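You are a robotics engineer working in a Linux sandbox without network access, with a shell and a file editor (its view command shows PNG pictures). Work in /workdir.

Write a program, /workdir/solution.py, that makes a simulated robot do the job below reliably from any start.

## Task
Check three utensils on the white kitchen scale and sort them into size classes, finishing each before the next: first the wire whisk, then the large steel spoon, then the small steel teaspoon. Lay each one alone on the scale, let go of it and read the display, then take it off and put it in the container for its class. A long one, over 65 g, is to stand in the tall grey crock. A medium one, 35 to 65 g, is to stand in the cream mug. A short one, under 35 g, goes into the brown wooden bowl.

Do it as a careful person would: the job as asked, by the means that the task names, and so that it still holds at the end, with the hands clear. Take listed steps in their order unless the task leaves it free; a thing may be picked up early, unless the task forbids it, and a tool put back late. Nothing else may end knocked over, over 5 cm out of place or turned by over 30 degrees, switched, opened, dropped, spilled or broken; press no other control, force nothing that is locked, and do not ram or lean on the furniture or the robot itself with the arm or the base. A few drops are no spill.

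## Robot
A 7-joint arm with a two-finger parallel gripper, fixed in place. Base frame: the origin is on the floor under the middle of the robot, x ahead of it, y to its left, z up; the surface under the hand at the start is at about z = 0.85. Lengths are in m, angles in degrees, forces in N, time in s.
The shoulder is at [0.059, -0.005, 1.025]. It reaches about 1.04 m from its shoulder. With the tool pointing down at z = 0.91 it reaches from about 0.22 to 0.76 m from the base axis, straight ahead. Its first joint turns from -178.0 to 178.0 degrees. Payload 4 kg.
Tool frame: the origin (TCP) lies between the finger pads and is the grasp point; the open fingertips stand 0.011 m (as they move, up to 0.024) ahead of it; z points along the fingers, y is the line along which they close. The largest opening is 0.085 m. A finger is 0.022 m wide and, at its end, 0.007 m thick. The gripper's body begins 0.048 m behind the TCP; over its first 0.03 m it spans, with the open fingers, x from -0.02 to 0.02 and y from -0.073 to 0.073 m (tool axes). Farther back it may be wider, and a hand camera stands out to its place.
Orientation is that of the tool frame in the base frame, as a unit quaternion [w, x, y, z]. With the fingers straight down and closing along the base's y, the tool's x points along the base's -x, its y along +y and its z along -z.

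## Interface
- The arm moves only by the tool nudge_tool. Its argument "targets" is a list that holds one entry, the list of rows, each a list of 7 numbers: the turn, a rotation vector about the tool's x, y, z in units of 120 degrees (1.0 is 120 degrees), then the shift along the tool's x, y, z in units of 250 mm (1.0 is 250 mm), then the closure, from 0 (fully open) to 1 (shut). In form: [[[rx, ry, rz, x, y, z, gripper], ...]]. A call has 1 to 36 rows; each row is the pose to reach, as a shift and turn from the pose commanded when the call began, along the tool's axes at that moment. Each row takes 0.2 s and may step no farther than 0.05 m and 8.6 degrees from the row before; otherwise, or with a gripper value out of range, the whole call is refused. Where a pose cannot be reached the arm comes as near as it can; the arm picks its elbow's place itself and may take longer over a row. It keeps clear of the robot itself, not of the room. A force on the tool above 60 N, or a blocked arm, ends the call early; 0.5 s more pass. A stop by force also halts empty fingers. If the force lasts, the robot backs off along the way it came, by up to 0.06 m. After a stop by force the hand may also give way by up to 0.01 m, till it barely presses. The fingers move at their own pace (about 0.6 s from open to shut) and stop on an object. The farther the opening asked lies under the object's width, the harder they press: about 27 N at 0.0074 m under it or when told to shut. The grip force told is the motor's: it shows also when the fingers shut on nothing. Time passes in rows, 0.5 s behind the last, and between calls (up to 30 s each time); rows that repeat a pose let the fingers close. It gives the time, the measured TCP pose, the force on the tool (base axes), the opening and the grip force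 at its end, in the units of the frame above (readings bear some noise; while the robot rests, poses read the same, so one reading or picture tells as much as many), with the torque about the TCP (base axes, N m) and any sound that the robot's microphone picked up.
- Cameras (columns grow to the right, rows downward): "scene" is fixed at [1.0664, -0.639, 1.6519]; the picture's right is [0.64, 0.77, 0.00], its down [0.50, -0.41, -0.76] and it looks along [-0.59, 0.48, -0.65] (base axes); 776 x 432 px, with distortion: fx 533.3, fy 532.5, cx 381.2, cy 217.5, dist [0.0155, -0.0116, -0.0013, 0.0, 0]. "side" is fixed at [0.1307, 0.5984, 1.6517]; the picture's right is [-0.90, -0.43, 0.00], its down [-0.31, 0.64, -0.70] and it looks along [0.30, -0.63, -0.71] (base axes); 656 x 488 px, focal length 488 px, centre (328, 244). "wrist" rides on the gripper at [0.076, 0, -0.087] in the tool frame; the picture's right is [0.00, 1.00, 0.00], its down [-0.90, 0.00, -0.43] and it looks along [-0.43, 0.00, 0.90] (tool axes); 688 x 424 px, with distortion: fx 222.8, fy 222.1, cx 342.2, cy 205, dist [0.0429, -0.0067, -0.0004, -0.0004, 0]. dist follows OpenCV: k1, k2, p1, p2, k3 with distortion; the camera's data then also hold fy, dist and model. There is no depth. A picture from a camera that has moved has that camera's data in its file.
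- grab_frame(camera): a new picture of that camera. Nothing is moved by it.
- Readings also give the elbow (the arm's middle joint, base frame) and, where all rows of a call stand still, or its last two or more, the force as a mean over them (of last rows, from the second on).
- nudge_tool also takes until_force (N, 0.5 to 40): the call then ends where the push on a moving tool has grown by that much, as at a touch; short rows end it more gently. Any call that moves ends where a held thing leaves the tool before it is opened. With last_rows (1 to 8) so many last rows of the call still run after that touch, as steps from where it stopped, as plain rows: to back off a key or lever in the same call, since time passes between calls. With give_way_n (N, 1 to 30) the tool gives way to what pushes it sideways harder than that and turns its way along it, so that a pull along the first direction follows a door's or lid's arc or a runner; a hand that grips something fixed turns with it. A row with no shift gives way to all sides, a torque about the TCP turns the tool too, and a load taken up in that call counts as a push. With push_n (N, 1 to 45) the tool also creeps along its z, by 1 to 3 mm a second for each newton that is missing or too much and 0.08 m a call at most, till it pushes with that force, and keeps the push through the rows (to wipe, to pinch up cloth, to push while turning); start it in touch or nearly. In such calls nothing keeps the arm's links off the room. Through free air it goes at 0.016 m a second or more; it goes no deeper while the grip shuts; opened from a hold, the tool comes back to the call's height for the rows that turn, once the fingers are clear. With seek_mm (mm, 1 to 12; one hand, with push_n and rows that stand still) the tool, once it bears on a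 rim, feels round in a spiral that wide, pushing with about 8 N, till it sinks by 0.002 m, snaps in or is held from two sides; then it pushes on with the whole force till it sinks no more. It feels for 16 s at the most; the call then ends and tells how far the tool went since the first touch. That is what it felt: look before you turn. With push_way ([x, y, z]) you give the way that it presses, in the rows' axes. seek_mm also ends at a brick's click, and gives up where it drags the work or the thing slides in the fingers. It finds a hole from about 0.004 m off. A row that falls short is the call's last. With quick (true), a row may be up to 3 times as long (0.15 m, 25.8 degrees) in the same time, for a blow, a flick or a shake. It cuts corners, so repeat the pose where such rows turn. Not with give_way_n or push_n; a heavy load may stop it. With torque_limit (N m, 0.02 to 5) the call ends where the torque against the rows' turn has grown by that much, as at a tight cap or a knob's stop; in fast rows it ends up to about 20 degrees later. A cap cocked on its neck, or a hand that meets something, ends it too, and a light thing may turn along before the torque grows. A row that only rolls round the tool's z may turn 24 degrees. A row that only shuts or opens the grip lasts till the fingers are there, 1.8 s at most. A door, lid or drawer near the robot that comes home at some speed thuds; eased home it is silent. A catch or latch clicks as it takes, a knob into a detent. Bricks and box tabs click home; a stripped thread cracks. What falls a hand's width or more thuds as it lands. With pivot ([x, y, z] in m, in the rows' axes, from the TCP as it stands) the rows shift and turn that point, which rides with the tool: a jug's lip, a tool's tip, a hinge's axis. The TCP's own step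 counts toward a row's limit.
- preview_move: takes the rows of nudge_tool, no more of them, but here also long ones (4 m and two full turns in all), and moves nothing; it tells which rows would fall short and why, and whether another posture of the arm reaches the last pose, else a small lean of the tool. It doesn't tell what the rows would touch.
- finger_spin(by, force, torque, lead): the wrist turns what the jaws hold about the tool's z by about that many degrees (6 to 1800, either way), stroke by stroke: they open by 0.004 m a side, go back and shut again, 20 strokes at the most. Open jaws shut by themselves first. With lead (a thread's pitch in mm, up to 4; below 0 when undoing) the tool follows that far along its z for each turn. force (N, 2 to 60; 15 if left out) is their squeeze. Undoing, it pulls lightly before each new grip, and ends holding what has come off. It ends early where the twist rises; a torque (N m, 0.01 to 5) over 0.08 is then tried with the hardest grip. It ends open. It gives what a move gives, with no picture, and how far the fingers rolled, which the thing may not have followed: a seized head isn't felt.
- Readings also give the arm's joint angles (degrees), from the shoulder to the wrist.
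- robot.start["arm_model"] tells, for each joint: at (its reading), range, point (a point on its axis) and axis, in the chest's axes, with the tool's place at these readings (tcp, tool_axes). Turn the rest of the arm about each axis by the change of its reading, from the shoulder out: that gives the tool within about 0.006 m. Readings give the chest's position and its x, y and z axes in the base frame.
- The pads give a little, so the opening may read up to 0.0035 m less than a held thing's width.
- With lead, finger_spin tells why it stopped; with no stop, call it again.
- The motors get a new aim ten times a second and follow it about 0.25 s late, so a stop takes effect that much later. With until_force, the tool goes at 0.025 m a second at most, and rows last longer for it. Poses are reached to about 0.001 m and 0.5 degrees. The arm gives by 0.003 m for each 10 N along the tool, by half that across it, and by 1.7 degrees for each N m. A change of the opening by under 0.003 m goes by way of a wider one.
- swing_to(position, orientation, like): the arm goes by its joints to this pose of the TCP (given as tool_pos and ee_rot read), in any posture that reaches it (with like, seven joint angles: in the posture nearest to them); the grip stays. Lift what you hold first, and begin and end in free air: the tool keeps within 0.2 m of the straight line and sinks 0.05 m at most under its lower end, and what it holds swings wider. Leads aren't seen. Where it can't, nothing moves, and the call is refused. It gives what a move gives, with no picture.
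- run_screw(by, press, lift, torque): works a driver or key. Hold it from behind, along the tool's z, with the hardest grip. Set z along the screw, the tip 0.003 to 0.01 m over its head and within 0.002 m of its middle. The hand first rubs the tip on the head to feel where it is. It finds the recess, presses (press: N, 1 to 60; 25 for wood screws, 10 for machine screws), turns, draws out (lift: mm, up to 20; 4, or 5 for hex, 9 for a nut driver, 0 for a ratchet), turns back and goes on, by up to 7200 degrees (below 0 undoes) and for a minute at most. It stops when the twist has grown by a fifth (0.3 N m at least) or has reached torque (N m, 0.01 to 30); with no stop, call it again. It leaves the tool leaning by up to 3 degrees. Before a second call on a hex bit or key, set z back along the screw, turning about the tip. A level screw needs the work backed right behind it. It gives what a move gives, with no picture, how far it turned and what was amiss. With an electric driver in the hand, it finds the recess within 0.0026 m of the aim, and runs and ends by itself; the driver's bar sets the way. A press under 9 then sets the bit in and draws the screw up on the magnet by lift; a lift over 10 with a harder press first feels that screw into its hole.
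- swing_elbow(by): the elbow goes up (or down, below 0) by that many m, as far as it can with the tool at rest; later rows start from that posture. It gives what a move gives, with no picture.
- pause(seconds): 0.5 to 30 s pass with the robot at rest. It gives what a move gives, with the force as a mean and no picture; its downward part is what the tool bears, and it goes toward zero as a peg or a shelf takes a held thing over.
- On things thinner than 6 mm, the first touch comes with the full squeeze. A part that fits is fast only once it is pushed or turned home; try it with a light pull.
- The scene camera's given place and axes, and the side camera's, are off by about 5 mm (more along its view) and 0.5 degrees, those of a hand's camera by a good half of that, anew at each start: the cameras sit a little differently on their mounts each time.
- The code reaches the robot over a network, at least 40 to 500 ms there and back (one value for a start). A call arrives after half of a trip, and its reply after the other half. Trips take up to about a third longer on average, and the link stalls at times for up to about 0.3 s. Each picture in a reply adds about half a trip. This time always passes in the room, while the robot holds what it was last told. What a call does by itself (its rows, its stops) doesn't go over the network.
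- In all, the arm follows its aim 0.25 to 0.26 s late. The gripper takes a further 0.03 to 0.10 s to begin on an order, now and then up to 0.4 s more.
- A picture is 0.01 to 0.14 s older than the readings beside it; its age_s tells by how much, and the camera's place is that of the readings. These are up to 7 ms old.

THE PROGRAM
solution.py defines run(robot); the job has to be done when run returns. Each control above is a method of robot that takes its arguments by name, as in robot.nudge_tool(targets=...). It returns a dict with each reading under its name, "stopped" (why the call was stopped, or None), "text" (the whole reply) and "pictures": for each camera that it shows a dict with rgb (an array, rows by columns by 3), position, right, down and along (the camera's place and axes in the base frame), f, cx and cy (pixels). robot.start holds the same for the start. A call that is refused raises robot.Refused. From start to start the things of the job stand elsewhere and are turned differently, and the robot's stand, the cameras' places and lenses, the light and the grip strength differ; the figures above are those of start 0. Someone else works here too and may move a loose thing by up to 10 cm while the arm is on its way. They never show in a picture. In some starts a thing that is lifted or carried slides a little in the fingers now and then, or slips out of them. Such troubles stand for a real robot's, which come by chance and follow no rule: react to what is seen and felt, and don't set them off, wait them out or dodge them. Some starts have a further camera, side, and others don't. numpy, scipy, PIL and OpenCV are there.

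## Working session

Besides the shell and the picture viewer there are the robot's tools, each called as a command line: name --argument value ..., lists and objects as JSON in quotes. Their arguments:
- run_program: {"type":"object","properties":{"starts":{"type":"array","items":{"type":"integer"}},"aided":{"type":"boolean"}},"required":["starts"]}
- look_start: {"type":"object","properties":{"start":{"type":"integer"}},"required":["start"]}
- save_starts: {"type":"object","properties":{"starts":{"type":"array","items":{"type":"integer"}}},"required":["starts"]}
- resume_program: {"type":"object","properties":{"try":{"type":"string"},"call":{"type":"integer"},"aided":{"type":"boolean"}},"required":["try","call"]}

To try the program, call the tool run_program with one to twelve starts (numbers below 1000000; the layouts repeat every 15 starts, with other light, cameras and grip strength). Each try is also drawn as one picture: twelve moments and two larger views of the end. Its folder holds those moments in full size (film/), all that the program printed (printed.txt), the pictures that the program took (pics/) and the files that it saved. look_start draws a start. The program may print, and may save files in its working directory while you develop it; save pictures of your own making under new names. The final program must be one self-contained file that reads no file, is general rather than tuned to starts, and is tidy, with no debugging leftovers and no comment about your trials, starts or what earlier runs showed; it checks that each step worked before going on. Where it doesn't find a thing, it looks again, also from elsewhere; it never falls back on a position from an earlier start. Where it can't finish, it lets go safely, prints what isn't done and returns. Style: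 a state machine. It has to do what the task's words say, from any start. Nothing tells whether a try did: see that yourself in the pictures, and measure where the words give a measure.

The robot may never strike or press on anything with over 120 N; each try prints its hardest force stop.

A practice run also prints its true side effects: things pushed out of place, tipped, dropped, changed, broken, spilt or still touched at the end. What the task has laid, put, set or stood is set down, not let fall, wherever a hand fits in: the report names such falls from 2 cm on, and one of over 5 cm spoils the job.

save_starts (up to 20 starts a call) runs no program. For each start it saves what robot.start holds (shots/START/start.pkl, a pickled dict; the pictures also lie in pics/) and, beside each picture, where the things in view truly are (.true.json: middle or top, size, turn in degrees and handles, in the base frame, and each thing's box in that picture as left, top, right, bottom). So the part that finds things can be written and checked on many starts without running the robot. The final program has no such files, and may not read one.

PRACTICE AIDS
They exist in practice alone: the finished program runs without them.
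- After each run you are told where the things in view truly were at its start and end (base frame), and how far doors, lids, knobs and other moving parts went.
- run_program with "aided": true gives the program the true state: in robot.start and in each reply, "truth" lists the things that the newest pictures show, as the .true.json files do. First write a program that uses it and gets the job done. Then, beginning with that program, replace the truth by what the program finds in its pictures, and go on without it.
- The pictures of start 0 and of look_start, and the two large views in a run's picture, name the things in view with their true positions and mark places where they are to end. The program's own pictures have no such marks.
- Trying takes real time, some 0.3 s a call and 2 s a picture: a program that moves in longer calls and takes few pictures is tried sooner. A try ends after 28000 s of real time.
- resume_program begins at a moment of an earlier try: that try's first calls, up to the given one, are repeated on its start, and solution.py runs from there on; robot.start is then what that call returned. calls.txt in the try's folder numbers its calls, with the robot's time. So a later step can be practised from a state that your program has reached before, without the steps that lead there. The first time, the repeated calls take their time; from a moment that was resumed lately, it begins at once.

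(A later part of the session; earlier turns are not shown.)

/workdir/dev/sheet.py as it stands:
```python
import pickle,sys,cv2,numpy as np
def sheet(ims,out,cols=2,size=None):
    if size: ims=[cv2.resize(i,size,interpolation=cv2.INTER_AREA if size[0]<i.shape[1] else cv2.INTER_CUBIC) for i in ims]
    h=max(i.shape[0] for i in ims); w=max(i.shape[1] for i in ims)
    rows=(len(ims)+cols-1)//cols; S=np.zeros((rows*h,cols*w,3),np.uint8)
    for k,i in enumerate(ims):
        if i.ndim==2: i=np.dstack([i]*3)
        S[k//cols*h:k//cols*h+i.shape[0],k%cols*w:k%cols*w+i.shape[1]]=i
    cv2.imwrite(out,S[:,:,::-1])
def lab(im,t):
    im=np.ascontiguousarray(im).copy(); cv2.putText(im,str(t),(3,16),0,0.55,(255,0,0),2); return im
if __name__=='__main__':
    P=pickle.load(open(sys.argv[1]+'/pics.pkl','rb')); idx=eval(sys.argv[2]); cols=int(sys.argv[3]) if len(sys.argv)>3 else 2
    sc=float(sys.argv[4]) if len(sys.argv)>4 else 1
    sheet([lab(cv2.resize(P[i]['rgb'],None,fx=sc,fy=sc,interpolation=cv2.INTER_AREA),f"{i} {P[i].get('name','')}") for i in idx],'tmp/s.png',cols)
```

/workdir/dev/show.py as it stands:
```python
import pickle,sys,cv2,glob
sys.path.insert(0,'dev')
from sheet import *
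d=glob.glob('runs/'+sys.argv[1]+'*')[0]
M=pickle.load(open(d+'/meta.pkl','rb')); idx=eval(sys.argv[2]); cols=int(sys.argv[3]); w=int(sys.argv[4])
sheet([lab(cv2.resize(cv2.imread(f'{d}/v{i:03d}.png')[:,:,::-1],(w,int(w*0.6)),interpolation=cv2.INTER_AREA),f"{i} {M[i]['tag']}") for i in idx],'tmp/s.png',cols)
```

```bash
cd /workdir; for d in runs/012_start*; do echo $d; grep -E "^    >|MOVED|PRINT" $d/log.txt | grep -v "find_scale\|read_disp" | cut -c1-190; grep read_disp $d/log.txt | awk '{printf "%s/%s/%.2f ",$3,$4,$4/$5}'; echo; tail -3 $d/log.txt | cut -c1-100; grep "^==" $d/log.txt | tail -1; done
```

```text
runs/012_start30
    > find_vessel crock [0.801 0.19  0.85 ] 0 ERR -1.0 1.2 0.0 tilt 0
    > find_vessel mug [ 0.787 -0.185  0.85 ] 0 ERR -0.5 4.0 0.0 tilt 0
    > find_vessel bowl [0.547 0.178 0.85 ] 0 ERR -2.2 0.6 0.0 tilt 0
    > likely_utensils [ 0.341 -0.493  0.85 ] -10 ERR 1.2 -0.4 0.2 tilt 0 | [0.306 0.079 0.85 ] -68 ERR -132.7 556.5 -58.0 tilt 0 | [0.551 0.771 0.85 ] 89 ERR -11.4 1280.1 99.4 tilt 0 | [0.65
    > find_utensil [ 0.336 -0.492  0.85 ] -8 ERR -3.7 -0.9 1.8 tilt 0 {'whi': [0.69, 0.0], 'tab': [0.52, 0.38], 'tea': [0.48, 0.44]}
    > still_lying True 0.66 0.53 -0.20 [  1.  -1. -28.] [ 0.336 -0.492  0.85 ] -8 ERR -3.7 -0.9 1.8 tilt 0
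   MOVED whisk [ 0.34  -0.492  0.873] [ 0.472 -0.144  0.891] 45.0 0
    > find_utensil [ 0.471 -0.144  0.868] 45 ERR -0.7 0.8 0.1 tilt 0 {'whi': [0.5, 0.2], 'tab': [0.42, 0.42], 'tea': [0.37, 0.35]}
PRINT whisk: 75 g, for the crock
    > find_vessel crock [0.803 0.187 0.85 ] 0 ERR 1.0 -1.8 0.0 tilt 0
    > find_vessel crock [0.799 0.195 0.85 ] 0 ERR -3.0 6.3 0.0 tilt 0
    > find_utensil [ 0.47  -0.144  0.868] 44 ERR -0.8 1.4 -1.3 tilt 0 {'whi': [0.52, 0.31], 'tab': [0.43, 0.28], 'tea': [0.35, 0.27]}
    > still_lying True 0.65 0.37 0.02 [ 3.  0. -1.] [ 0.47  -0.144  0.868] 44 ERR -0.8 1.4 -1.3 tilt 0
   MOVED whisk [ 0.472 -0.144  0.891] [0.849 0.197 1.164] -167.0 73
    > find_vessel crock [0.799 0.199 0.85 ] 0 ERR -3.1 9.5 0.0 tilt 0
   MOVED whisk [0.849 0.197 1.164] [0.829 0.193 0.979] -166.0 74
    > find_vessel crock [0.803 0.187 0.85 ] 0 ERR 0.9 -1.7 0.0 tilt 0
    > has_gained True 1276
PRINT whisk: in the crock
    > likely_utensils [0.309 0.058 0.85 ] -67 ERR 0.6 -2.1 0.9 tilt 0 | [0.555 0.795 0.85 ] 89 ERR -591.0 501.7 157.3 tilt 0 | [ 0.346 -0.065  0.868] 95 ERR 128.1 -14.0 162.9 tilt 0 | [0.143
    > find_utensil [0.313 0.058 0.85 ] -68 ERR 1.4 1.3 0.4 tilt 0 {'whi': [0.31, 0.28], 'tab': [0.62, 0.32], 'tea': [0.41, 0.41]}
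   MOVED tablespoon [0.311 0.059 0.859] [0.361 0.062 0.859] -60.0 0
    > still_lying False 0.05 -0.01 -0.00 [-6.  6. 56.] [0.313 0.058 0.85 ] -68 ERR -20.8 -43.7 -7.6 tilt 0
PRINT tablespoon: it is not seen between the fingers
    > find_utensil [0.363 0.061 0.85 ] -61 ERR 1.7 1.7 -0.6 tilt 0 {'whi': [0.3, 0.25], 'tab': [0.57, 0.31], 'tea': [0.41, 0.41]}
    > find_utensil [0.363 0.061 0.85 ] -59 ERR 1.4 1.3 0.6 tilt 0 {'whi': [0.25, 0.24], 'tab': [0.62, 0.36], 'tea': [0.43, 0.41]}
    > find_utensil [0.362 0.061 0.85 ] -60 ERR 1.8 0.1 0.5 tilt 0 {'whi': [0.34, 0.0], 'tab': [0.62, 0.22], 'tea': [0.47, 0.36]}
    > still_lying False 0.39 0.74 0.00 [-5.  2. 47.] [0.362 0.061 0.85 ] -60 ERR 1.8 0.1 0.5 tilt 0
PRINT tablespoon: it is not seen between the fingers
    > find_utensil [0.363 0.06  0.85 ] -60 ERR 2.6 0.6 -0.3 tilt 0 {'whi': [0.25, 0.25], 'tab': [0.61, 0.22], 'tea': [0.48, 0.45]}
    > still_lying False 0.35 0.77 0.03 [-4. -1. -7.] [0.363 0.06  0.85 ] -60 ERR 2.6 0.6 -0.3 tilt 0
   MOVED tablespoon [0.361 0.062 0.859] [ 0.474 -0.142  0.877] -134.0 0
    > find_utensil [ 0.473 -0.142  0.868] -133 ERR 0.6 -1.1 0.7 tilt 0 {'whi': [0.34, 0.25], 'tab': [0.73, 0.38], 'tea': [0.55, 0.41]}
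PRINT tablespoon: 46 g, for the mug
    > find_vessel mug [ 0.787 -0.185  0.85 ] 0 ERR 0.1 3.4 0.0 tilt 0
    > find_vessel mug [ 0.784 -0.177  0.85 ] 0 ERR -3.0 11.3 0.0 tilt 0
    > find_utensil [ 0.474 -0.144  0.868] -135 ERR 1.6 0.9 -0.7 tilt 0 {'whi': [0.34, 0.28], 'tab': [0.73, 0.35], 'tea': [0.52, 0.5]}
    > still_lying True 0.79 0.77 -0.06 [ 4. -0. 22.] [ 0.474 -0.144  0.868] -135 ERR 1.6 0.9 -0.7 tilt 0
PRINT tablespoon: the handle is not in the fingers
   MOVED tablespoon [ 0.474 -0.142  0.877] [ 0.478 -0.14   0.877] -135.0 0
    > find_utensil [ 0.477 -0.142  0.868] -136 ERR 1.6 0.7 -0.7 tilt 0 {'whi': [0.32, 0.3], 'tab': [0.75, 0.41], 'tea': [0.53, 0.5]}
    > still_lying True 0.80 0.78 -0.03 [ 2. -0. 23.] [ 0.477 -0.142  0.868] -136 ERR 1.6 0.7 -0.7 tilt 0
   MOVED tablespoon [ 0.478 -0.14   0.877] [ 0.826 -0.195  1.078] 166.0 69
    > find_vessel mug [ 0.784 -0.177  0.85 ] 0 ERR -3.0 11.4 0.0 tilt 0
   MOVED tablespoon [ 0.826 -0.195  1.078] [ 0.816 -0.196  0.934] 167.0 53
    > find_vessel mug [ 0.787 -0.185  0.85 ] 0 ERR -0.1 3.2 0.0 tilt 0
    > has_gained True 265
PRINT tablespoon: in the mug
    > likely_utensils [0.347 0.243 0.85 ] -123 ERR 2.2 -0.8 0.3 tilt 0 | [0.298 0.089 0.85 ] 108 ERR 158.3 41.7 -128.6 tilt 0 | [0.315 0.033 0.85 ] -71 ERR 196.0 86.4 52.3 tilt 0 | [ 0.23  -
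    > find_utensil [0.348 0.243 0.85 ] -123 ERR 1.7 0.1 -0.2 tilt 0 {'whi': [0.4, 0.27], 'tab': [0.3, 0.29], 'tea': [0.67, 0.29]}
    > still_lying True 0.68 0.97 -0.00 [ 1.  1. 17.] [0.348 0.243 0.85 ] -123 ERR 1.7 0.1 -0.2 tilt 0
   MOVED teaspoon [0.349 0.244 0.857] [ 0.47  -0.145  0.875] -134.0 0
    > find_utensil [ 0.469 -0.146  0.868] -134 ERR 1.4 -0.6 0.2 tilt 0 {'whi': [0.22, 0.21], 'tab': [0.0, 0.0], 'tea': [0.66, 0.35]}
PRINT teaspoon: 24 g, for the bowl
    > find_vessel bowl [0.547 0.176 0.85 ] 0 ERR -1.6 -0.6 0.0 tilt 0
    > find_vessel bowl [0.547 0.187 0.85 ] 0 ERR -2.4 10.1 0.0 tilt 0
    > find_utensil [ 0.469 -0.146  0.868] -134 ERR 2.0 0.1 -0.3 tilt 0 {'whi': [0.2, 0.19], 'tab': [0.34, 0.27], 'tea': [0.75, 0.38]}
    > still_lying True 0.77 0.98 0.03 [ 2.  1. 18.] [ 0.469 -0.146  0.868] -134 ERR 2.0 0.1 -0.3 tilt 0
   MOVED teaspoon [ 0.47  -0.145  0.875] [0.605 0.198 0.989] -161.0 37
    > find_vessel bowl [0.547 0.187 0.85 ] 0 ERR -2.2 9.9 0.0 tilt 0
   MOVED teaspoon [0.605 0.198 0.989] [0.581 0.189 0.895] -161.0 33
    > find_vessel bowl [0.548 0.176 0.85 ] 0 ERR -2.3 -0.7 0.0 tilt 0
    > has_gained True 1161
PRINT teaspoon: in the bowl
0/0.061/0.61 0/0.046/0.52 75/0.048/0.58 75/0.041/0.50 0/0.053/0.55 0/0.050/0.54 46/0.056/0.76 46/0.055/0.76 0/0.054/0.57 0/0.041/0.47 24/0.060/0.50 24/0.049/0.44 
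    > has_gained True 1161
PRINT teaspoon: in the bowl
END 380.6
== confirm teaspoon cpu 55.8
runs/012_start31
    > find_vessel crock [0.44  0.652 0.85 ] 0 ERR -0.7 -1.9 0.0 tilt 0
    > find_vessel mug [0.703 0.318 0.85 ] 0 ERR 0.3 -0.7 0.0 tilt 0
    > find_vessel bowl [0.244 0.56  0.85 ] 0 ERR 1.7 -4.4 0.0 tilt 0
    > likely_utensils [ 0.583 -0.026  0.85 ] 90 ERR -2.4 0.1 0.4 tilt 0 | [0.792 0.127 0.85 ] 136 ERR 150.7 -209.3 45.6 tilt 0 | [0.799 0.136 0.85 ] 143 ERR 160.2 -216.3 53.1 tilt 0 | [0.747
    > find_utensil [ 0.583 -0.024  0.85 ] 91 ERR -0.2 0.4 0.7 tilt 0 {'whi': [0.69, 0.19], 'tab': [0.5, 0.2], 'tea': [0.39, 0.36]}
   MOVED whisk [ 0.583 -0.024  0.873] [ 0.6   -0.079  0.873] 90.0 0
    > still_lying False 0.39 0.76 0.62 [-53. -11.  80.] [ 0.583 -0.024  0.85 ] 91 ERR 54.8 17.4 0.7 tilt 0
PRINT whisk: it is not seen between the fingers
    > find_utensil [ 0.597 -0.079  0.85 ] 89 ERR -0.3 3.0 -1.4 tilt 0 {'whi': [0.68, 0.0], 'tab': [0.51, 0.48], 'tea': [0.49, 0.37]}
    > find_utensil [ 0.599 -0.082  0.85 ] 91 ERR -2.8 0.8 0.8 tilt 0 {'whi': [0.64, 0.2], 'tab': [0.5, 0.41], 'tea': [0.34, 0.23]}
    > find_utensil [ 0.6   -0.085  0.85 ] 91 ERR -5.8 0.1 1.1 tilt 0 {'whi': [0.69, 0.3], 'tab': [0.52, 0.46], 'tea': [0.4, 0.37]}
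    > still_lying True 0.65 0.43 -0.01 [ -3.  -1. -13.] [ 0.6   -0.085  0.85 ] 91 ERR -5.8 0.1 1.1 tilt 0
   MOVED whisk [ 0.6   -0.079  0.873] [0.44  0.216 0.891] 180.0 0
    > find_utensil [0.441 0.218 0.868] -180 ERR -0.7 -1.8 0.4 tilt 0 {'whi': [0.65, 0.21], 'tab': [0.48, 0.47], 'tea': [0.48, 0.3]}
PRINT whisk: 75 g, for the crock
    > find_vessel crock [0.444 0.653 0.85 ] 0 ERR 2.8 -1.0 0.0 tilt 0
    > find_vessel crock [0.432 0.658 0.85 ] 0 ERR -9.1 4.0 0.0 tilt 0
    > find_utensil [0.44  0.218 0.868] -180 ERR -0.0 -2.1 0.3 tilt 0 {'whi': [0.63, 0.2], 'tab': [0.51, 0.3], 'tea': [0.4, 0.36]}
    > still_lying True 0.76 0.68 -0.14 [-12.   2.  14.] [0.44  0.218 0.868] -180 ERR -0.0 -2.1 0.3 tilt 0
   MOVED whisk [0.44  0.216 0.891] [0.467 0.69  1.167] -121.0 70
    > find_vessel crock [0.432 0.658 0.85 ] 0 ERR -9.1 3.8 0.0 tilt 0
   MOVED whisk [0.467 0.69  1.167] [0.454 0.662 0.97 ] -125.0 64
    > find_vessel crock [0.444 0.653 0.85 ] 0 ERR 2.7 -0.9 0.0 tilt 0
    > has_gained True 1396
PRINT whisk: in the crock
    > likely_utensils [0.237 0.305 0.85 ] 33 ERR 1.1 -2.1 1.2 tilt 0 | [0.58  0.001 0.85 ] 89 ERR 131.3 -441.8 57.2 tilt 0 | [ 0.587 -0.     0.85 ] 91 ERR 136.1 -445.9 59.1 tilt 0 | [ 0.581 
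    > find_utensil [0.236 0.308 0.85 ] 32 ERR 1.8 1.4 0.2 tilt 0 {'whi': [0.3, 0.22], 'tab': [0.68, 0.24], 'tea': [0.57, 0.44]}
    > still_lying True 0.68 0.82 -0.00 [-3. -0. -9.] [0.236 0.308 0.85 ] 32 ERR 1.8 1.4 0.2 tilt 0
   MOVED tablespoon [0.235 0.306 0.859] [0.445 0.217 0.877] 89.0 0
    > find_utensil [0.445 0.218 0.868] 89 ERR 1.0 -0.2 0.3 tilt 0 {'whi': [0.36, 0.18], 'tab': [0.75, 0.23], 'tea': [0.55, 0.39]}
PRINT tablespoon: 46 g, for the mug
    > find_vessel mug [0.701 0.321 0.85 ] 0 ERR -1.3 1.6 0.0 tilt 0
    > find_vessel mug [0.697 0.323 0.85 ] 0 ERR -5.4 4.2 0.0 tilt 0
    > find_utensil [0.444 0.218 0.868] 90 ERR 0.6 0.8 0.6 tilt 0 {'whi': [0.34, 0.19], 'tab': [0.72, 0.45], 'tea': [0.55, 0.52]}
    > still_lying True 0.76 0.76 -0.08 [ 2. -0. -0.] [0.444 0.218 0.868] 90 ERR 0.6 0.8 0.6 tilt 0
   MOVED tablespoon [0.445 0.217 0.877] [0.737 0.339 1.078] -156.0 69
    > find_vessel mug [0.697 0.323 0.85 ] 0 ERR -5.2 4.2 0.0 tilt 0
   MOVED tablespoon [0.737 0.339 1.078] [0.586 0.264 1.063] -154.0 27
    > find_vessel mug None (in view)
   MOVED tablespoon [0.586 0.264 1.063] [0.577 0.229 1.15 ] -144.0 27
    > find_vessel mug None (in view)
   MOVED tablespoon [0.577 0.229 1.15 ] [0.554 0.277 1.15 ] -164.0 27
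    > find_vessel mug None (in view)
PRINT tablespoon: the mug is not where it was
   MOVED tablespoon [0.554 0.277 1.15 ] [0.555 0.278 0.87 ] -163.0 7
    > find_vessel crock [0.443 0.653 0.85 ] 0 ERR 2.2 -1.0 0.0 tilt 0
    > find_vessel mug [0.702 0.32  0.85 ] 0 ERR 0.1 0.9 0.0 tilt 0
    > find_vessel bowl [0.243 0.562 0.85 ] 0 ERR 1.3 -2.0 0.0 tilt 0
    > find_utensil [0.555 0.277 0.85 ] -160 ERR 0.6 0.8 2.7 tilt 7 {'whi': [0.22, 0.21], 'tab': [0.52, 0.19], 'tea': [0.52, 0.51]}
    > still_lying True 0.76 0.78 -0.23 [  2.  -2. -78.] [0.555 0.277 0.85 ] -160 ERR 0.6 0.8 2.7 tilt 7
   MOVED tablespoon [0.555 0.278 0.87 ] [0.446 0.217 0.877] 178.0 0
    > find_utensil [0.444 0.217 0.868] 178 ERR 1.7 -0.3 0.3 tilt 0 {'whi': [0.25, 0.22], 'tab': [0.71, 0.2], 'tea': [0.5, 0.44]}
PRINT tablespoon: 46 g, for the mug
    > find_vessel mug [0.701 0.321 0.85 ] 0 ERR -1.5 1.9 0.0 tilt 0
    > find_vessel mug [0.697 0.323 0.85 ] 0 ERR -5.3 4.2 0.0 tilt 0
    > find_utensil [0.445 0.217 0.868] 179 ERR 1.0 -0.2 0.9 tilt 0 {'whi': [0.28, 0.24], 'tab': [0.6, 0.38], 'tea': [0.46, 0.42]}
    > still_lying True 0.78 0.80 -0.25 [ 2.  0. -3.] [0.445 0.217 0.868] 179 ERR 1.0 -0.2 0.9 tilt 0
   MOVED tablespoon [0.446 0.217 0.877] [0.736 0.339 1.076] -154.0 69
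    > find_vessel mug [0.697 0.323 0.85 ] 0 ERR -5.7 4.2 0.0 tilt 0
   MOVED tablespoon [0.736 0.339 1.076] [0.728 0.335 0.934] -155.0 53
    > find_vessel mug [0.701 0.32  0.85 ] 0 ERR -1.7 1.4 0.0 tilt 0
    > has_gained True 409
PRINT tablespoon: in the mug
    > likely_utensils [0.134 0.424 0.85 ] 26 ERR 0.9 -0.8 0.5 tilt 0 | [ 0.095 -0.197  0.85 ] -169 ERR -306.9 -541.7 164.7 tilt 0 | [0.08  0.248 0.85 ] 145 ERR -124.7 -134.5 118.6 tilt 0 | [
    > find_utensil [0.133 0.425 0.85 ] 27 ERR 0.7 0.7 0.9 tilt 0 {'whi': [0.14, 0.0], 'tab': [0.22, 0.0], 'tea': [0.71, 0.25]}
    > still_lying True 0.60 0.98 -0.02 [-1.  0. -6.] [0.133 0.425 0.85 ] 27 ERR 0.7 0.7 0.9 tilt 0
   MOVED teaspoon [0.133 0.424 0.857] [0.445 0.213 0.875] 90.0 0
    > find_utensil [0.444 0.214 0.868] 90 ERR 1.4 0.6 -0.2 tilt 0 {'whi': [0.23, 0.18], 'tab': [0.32, 0.31], 'tea': [0.83, 0.28]}
PRINT teaspoon: 24 g, for the bowl
    > find_vessel bowl [0.242 0.563 0.85 ] 0 ERR 0.2 -0.7 0.0 tilt 0
    > find_vessel bowl [0.237 0.563 0.85 ] 0 ERR -5.5 -0.5 0.0 tilt 0
    > find_utensil [0.443 0.214 0.868] 90 ERR 1.1 1.6 -0.1 tilt 0 {'whi': [0.21, 0.19], 'tab': [0.29, 0.0], 'tea': [0.83, 0.28]}
    > still_lying True 0.74 0.99 -0.00 [ 2. -1.  6.] [0.443 0.214 0.868] 90 ERR 1.1 1.6 -0.1 tilt 0
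   MOVED teaspoon [0.445 0.213 0.875] [0.245 0.624 0.991] -93.0 34
    > find_vessel bowl [0.237 0.564 0.85 ] 0 ERR -5.4 -0.4 0.0 tilt 0
   MOVED teaspoon [0.245 0.624 0.991] [0.245 0.6   0.895] -96.0 33
    > find_vessel bowl [0.242 0.565 0.85 ] 0 ERR 0.9 -1.2 0.0 tilt 0
    > has_gained True 1020
PRINT teaspoon: in the bowl
0/0.054/0.57 0/0.047/0.54 75/0.045/0.56 75/0.037/0.46 0/0.040/0.49 0/0.046/0.54 46/0.055/0.76 46/0.043/0.66 46/0.054/0.67 46/0.054/0.67 0/0.054/0.57 0/0.044/0.51 24/0.051/0.50 24/0.048/0.47 
    > has_gained True 1020
PRINT teaspoon: in the bowl
END 600.2
== confirm teaspoon cpu 69.3
runs/012_start33
    > find_vessel crock [0.665 0.23  0.85 ] 0 ERR -0.3 -0.3 0.0 tilt 0
    > find_vessel mug [0.533 0.096 0.85 ] 0 ERR 0.7 -0.9 0.0 tilt 0
    > find_vessel bowl [0.613 0.507 0.85 ] 0 ERR -1.3 -4.3 0.0 tilt 0
    > likely_utensils [ 0.356 -0.171  0.85 ] 85 ERR -4.4 -0.8 0.7 tilt 0 | [0.225 0.33  0.85 ] -0 ERR 479.2 182.2 -84.1 tilt 0
    > find_utensil [ 0.356 -0.167  0.85 ] 84 ERR -1.2 -0.1 -0.1 tilt 0 {'whi': [0.69, 0.0], 'tab': [0.54, 0.43], 'tea': [0.52, 0.49]}
    > still_lying True 0.68 0.42 0.02 [-1.  1. 47.] [ 0.356 -0.167  0.85 ] 84 ERR -1.2 -0.1 -0.1 tilt 0
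   MOVED whisk [ 0.356 -0.166  0.873] [0.341 0.149 0.891] -135.0 0
    > find_utensil [0.343 0.155 0.868] -132 ERR -5.5 -3.0 2.6 tilt 0 {'whi': [0.61, 0.0], 'tab': [0.47, 0.36], 'tea': [0.37, 0.0]}
PRINT whisk: 75 g, for the crock
    > find_vessel crock [0.664 0.23  0.85 ] 0 ERR -0.5 0.2 0.0 tilt 0
    > find_vessel crock [0.664 0.228 0.85 ] 0 ERR -0.9 -1.5 0.0 tilt 0
    > find_utensil [0.341 0.154 0.868] -132 ERR -3.0 -3.6 2.6 tilt 0 {'whi': [0.67, 0.3], 'tab': [0.53, 0.31], 'tea': [0.45, 0.45]}
    > still_lying False 0.71 0.32 0.11 [2. 1. 3.] [0.341 0.154 0.868] -132 ERR -3.0 -3.6 2.6 tilt 0
PRINT whisk: it is not seen between the fingers
    > find_utensil [0.339 0.153 0.868] -133 ERR -0.9 -4.3 2.4 tilt 0 {'whi': [0.71, 0.31], 'tab': [0.48, 0.46], 'tea': [0.46, 0.43]}
    > still_lying True 0.72 0.49 0.08 [2. 2. 5.] [0.339 0.153 0.868] -133 ERR -0.9 -4.3 2.4 tilt 0
   MOVED whisk [0.341 0.149 0.891] [0.705 0.244 1.165] -160.0 70
    > find_vessel crock [0.668 0.226 0.85 ] 0 ERR 2.7 -3.6 0.0 tilt 0
   MOVED whisk [0.705 0.244 1.165] [0.677 0.237 0.97 ] -155.0 64
    > find_vessel crock [0.665 0.23  0.85 ] 0 ERR 0.1 0.2 0.0 tilt 0
    > has_gained True 1219
PRINT whisk: in the crock
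    > likely_utensils [0.253 0.33  0.85 ] -1 ERR 0.6 -0.3 -0.6 tilt 1 | [ 0.37  -0.139  0.85 ] 93 ERR 117.6 -468.7 93.0 tilt 1 | [ 0.357 -0.14   0.85 ] 88 ERR 105.4 -470.1 87.8 tilt 1
    > find_utensil [0.252 0.33  0.85 ] 1 ERR -0.5 -0.1 0.9 tilt 1 {'whi': [0.26, 0.25], 'tab': [0.64, 0.0], 'tea': [0.38, 0.32]}
   MOVED tablespoon [0.252 0.33  0.859] [0.268 0.285 0.859] -12.0 0
    > still_lying False 0.04 -0.04 -0.09 [  6.   9. -92.] [0.252 0.33  0.85 ] 1 ERR -25.5 40.5 12.9 tilt 0
PRINT tablespoon: it is not seen between the fingers
    > find_utensil [0.269 0.284 0.85 ] -11 ERR 1.0 -1.2 1.0 tilt 0 {'whi': [0.24, 0.0], 'tab': [0.65, 0.33], 'tea': [0.55, 0.46]}
    > find_utensil [0.269 0.286 0.85 ] -11 ERR 1.0 0.7 1.3 tilt 0 {'whi': [0.21, 0.2], 'tab': [0.62, 0.31], 'tea': [0.47, 0.45]}
    > find_utensil [0.269 0.282 0.85 ] -11 ERR 1.9 -2.3 0.5 tilt 0 {'whi': [0.25, 0.18], 'tab': [0.63, 0.34], 'tea': [0.4, 0.4]}
    > still_lying True 0.50 0.80 -0.13 [-3.  3. 11.] [0.269 0.282 0.85 ] -11 ERR 1.9 -2.3 0.5 tilt 0
   MOVED tablespoon [0.268 0.285 0.859] [0.339 0.152 0.877] -43.0 0
    > find_utensil [0.34  0.151 0.868] -43 ERR 1.9 -0.0 -0.2 tilt 0 {'whi': [0.36, 0.0], 'tab': [0.62, 0.0], 'tea': [0.47, 0.0]}
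PRINT tablespoon: 46 g, for the mug
    > find_vessel mug [0.533 0.097 0.85 ] 0 ERR 1.7 -0.0 0.0 tilt 0
    > find_vessel mug [0.529 0.092 0.85 ] 0 ERR -2.8 -4.9 0.0 tilt 0
    > find_utensil [0.338 0.15  0.868] -43 ERR 0.3 -2.3 0.2 tilt 0 {'whi': [0.36, 0.18], 'tab': [0.52, 0.32], 'tea': [0.4, 0.31]}
    > still_lying True 0.66 0.74 -0.13 [  4.   0. -21.] [0.338 0.15  0.868] -43 ERR 0.3 -2.3 0.2 tilt 0
   MOVED tablespoon [0.339 0.152 0.877] [0.559 0.067 1.075] 133.0 69
    > find_vessel mug [0.529 0.092 0.85 ] 0 ERR -2.4 -5.0 0.0 tilt 0
   MOVED tablespoon [0.559 0.067 1.075] [0.553 0.073 0.934] 130.0 53
    > find_vessel mug [0.533 0.097 0.85 ] 0 ERR 1.6 0.3 0.0 tilt 0
    > has_gained True 335
PRINT tablespoon: in the mug
    > likely_utensils [0.318 0.624 0.85 ] 134 ERR 1.6 1.6 -0.7 tilt 0 | [ 0.361 -0.221  0.85 ] -103 ERR -626.8 568.2 122.3 tilt 0 | [ 0.345 -0.23   0.85 ] 79 ERR -621.6 586.6 -56.3 tilt 0 | 
    > find_utensil [0.318 0.624 0.85 ] 135 ERR 1.6 1.5 -0.3 tilt 0 {'whi': [0.23, 0.22], 'tab': [0.22, 0.0], 'tea': [0.71, 0.0]}
    > still_lying True 0.64 0.78 -0.00 [ -0.   0. -12.] [0.318 0.624 0.85 ] 135 ERR 1.6 1.5 -0.3 tilt 0
   MOVED teaspoon [0.32  0.624 0.857] [0.341 0.15  0.875] 135.0 5
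    > find_utensil [0.341 0.15  0.868] 135 ERR -0.4 0.1 -0.1 tilt 5 {'whi': [0.18, 0.0], 'tab': [0.29, 0.0], 'tea': [0.76, 0.38]}
PRINT teaspoon: 24 g, for the bowl
    > find_vessel bowl [0.613 0.51  0.85 ] 0 ERR -1.2 -0.8 0.0 tilt 0
    > find_vessel bowl [0.614 0.513 0.85 ] 0 ERR 0.1 1.5 0.0 tilt 0
    > find_utensil [0.341 0.15  0.868] 135 ERR -0.5 0.1 -0.0 tilt 5 {'whi': [0.21, 0.08], 'tab': [0.22, 0.0], 'tea': [0.58, 0.4]}
    > still_lying True 0.67 0.92 -0.00 [3. 0. 8.] [0.341 0.15  0.868] 135 ERR -0.5 0.1 -0.0 tilt 5
   MOVED teaspoon [0.341 0.15  0.875] [0.657 0.551 0.99 ] -138.0 34
    > find_vessel bowl [0.614 0.512 0.85 ] 0 ERR 0.3 1.1 0.0 tilt 0
   MOVED teaspoon [0.657 0.551 0.99 ] [0.637 0.533 0.895] -137.0 32
    > find_vessel bowl [0.613 0.511 0.85 ] 0 ERR -1.9 -0.5 0.0 tilt 0
    > has_gained True 1213
PRINT teaspoon: in the bowl
0/0.042/0.47 0/0.042/0.51 75/0.039/0.51 75/0.038/0.46 0/0.041/0.51 0/0.041/0.48 46/0.050/0.74 46/0.041/0.67 0/0.044/0.51 0/0.041/0.49 24/0.041/0.41 24/0.048/0.46 
    > has_gained True 1213
PRINT teaspoon: in the bowl
END 483.2
== confirm teaspoon cpu 56.1
```

```bash
cd /workdir; awk '/== stow tablespoon/{n++} n==1' runs/012_start31/log.txt | head -40 | cut -c1-220; awk '/== stow tablespoon/{n++} n==2' runs/012_start31/log.txt | grep feel | head -1| cut -c1-220; python dev/show.py 012_start31 "[32,35,36,37,38,39]" 3 600
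```

```text
== stow tablespoon cpu 36.6
  mv stow 274.6 [0.4443 0.179  1.0343] [0.2, -0.3, 0.0] 0.0142 24.3 [  26   16    2   89    0   74 -115] 
  mv SW stow 4.0s 56 deg [0.501 0.214 1.076] 0.0142 [ 21   3  -5 108   2  34 -60] off 6 0.5 
  mv SW stow 4.2s 60 deg [0.737 0.338 1.118] 0.0142 [ 26  28   0  93   0 -10   0] off 0 0.7 
  pic 34 stow/vessel_from_afar scene
   MOVED tablespoon [0.445 0.217 0.877] [0.737 0.339 1.078] -156.0 69
    > find_vessel mug [0.697 0.323 0.85 ] 0 ERR -5.2 4.2 0.0 tilt 0
  mv stow/feel 294.6 [0.7234 0.331  0.987 ] [-0.3, -0.2, 0.3] 0.0133 24.8 [ 26  39  -1 104   0 -33   0] 
  mv stow 298.6 [0.7362 0.3394 1.1183] [0.0, 0.0, -0.9] 0.0133 24.6 [ 27  28   0  94  -2 -11   1] 
  mv SW stow/look_at_vessel 2.9s 35 deg [0.672 0.306 1.106] 0.0133 [26 22  0 86 -2 24  2] off 1 0.8 
  mv SW stow/look_at_vessel 2.9s 33 deg [0.608 0.274 1.093] 0.0133 [27 23  1 74 -1 57  0] off 1 0.4 
  pic 35 stow/look_at_vessel wrist
   MOVED tablespoon [0.737 0.339 1.078] [0.586 0.264 1.063] -154.0 27
    > find_vessel mug None (in view)
  mv SW stow/look_at_vessel 2.7s 16 deg [0.597 0.243 1.18 ] 0.0133 [19 20 -2 62 -6 72 16] off 2 0.5 
  pic 36 stow/look_at_vessel wrist
   MOVED tablespoon [0.586 0.264 1.063] [0.577 0.229 1.15 ] -144.0 27
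    > find_vessel mug None (in view)
  mv SW stow/look_at_vessel 3.6s 32 deg [0.577 0.284 1.18 ] 0.0133 [ 34  20   3  63   6  72 -15] off 2 0.5 
  pic 37 stow/look_at_vessel wrist
   MOVED tablespoon [0.577 0.229 1.15 ] [0.554 0.277 1.15 ] -164.0 27
    > find_vessel mug None (in view)
PRINT tablespoon: the mug is not where it was
== recover tablespoon cpu 37.6
  mv recover/put_down 331.8 [0.577  0.2846 0.8764] [0.3, -0.1, 1.5] 0.0128 24.4 [ 36  34   6 101  10  21 -24] dz 0.0264 stopped in row 6: the force on the tool 
  mv recover/withdraw 335.2 [0.5766 0.2845 0.9502] [-0.2, 0.8, 0.7] 0.0404 0.1 [ 35  27   4  96   9  32 -22] 
== survey tablespoon cpu 37.6
  mv SW survey 2.2s 22 deg [0.395 0.353 1.063] 0.0854 [50 10  1 95  4 54 -9] off 1 0.7 
  mv SW survey 2.7s 27 deg [0.213 0.422 1.177] 0.0854 [68  8 -2 76  0 81  0] off 2 0.7 
  pic 38 survey wrist
   MOVED tablespoon [0.554 0.277 1.15 ] [0.555 0.278 0.87 ] -163.0 7
  mv SW survey 4.1s 47 deg [0.233 0.477 1.165] 0.0854 [ 66  -3  -3 104  -1  34   1] off 3 0.5 
  pic 39 survey wrist
  mv SW survey 3.7s 39 deg [0.508 0.237 1.165] 0.0854 [ 32  -3   4 104  -1  34   1] off 4 1.0 
  pic 40 survey wrist
  mv SW survey 4.0s 47 deg [0.456 0.21  1.176] 0.0854 [31  7  4 77 -1 81  1] off 4 0.5 
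  pic 41 survey wrist
  mv SW survey 3.7s 47 deg [ 0.494 -0.116  1.177] 0.0854 [-12   8   4  76  -1  81   1] off 4 0.4 
  pic 42 survey wrist
  mv SW survey 4.1s 47 deg [ 0.551 -0.131  1.165] 0.0854 [-12  -3   3 104   0  34   0] off 4 0.4 
  mv stow/feel 471.2 [0.7244 0.3326 0.991 ] [0.6, 0.4, 0.2] 0.0145 24.9 [ 26  39  -1 104   1 -32   0] dz 0.0043 stopped in row 10: the force on the tool
```

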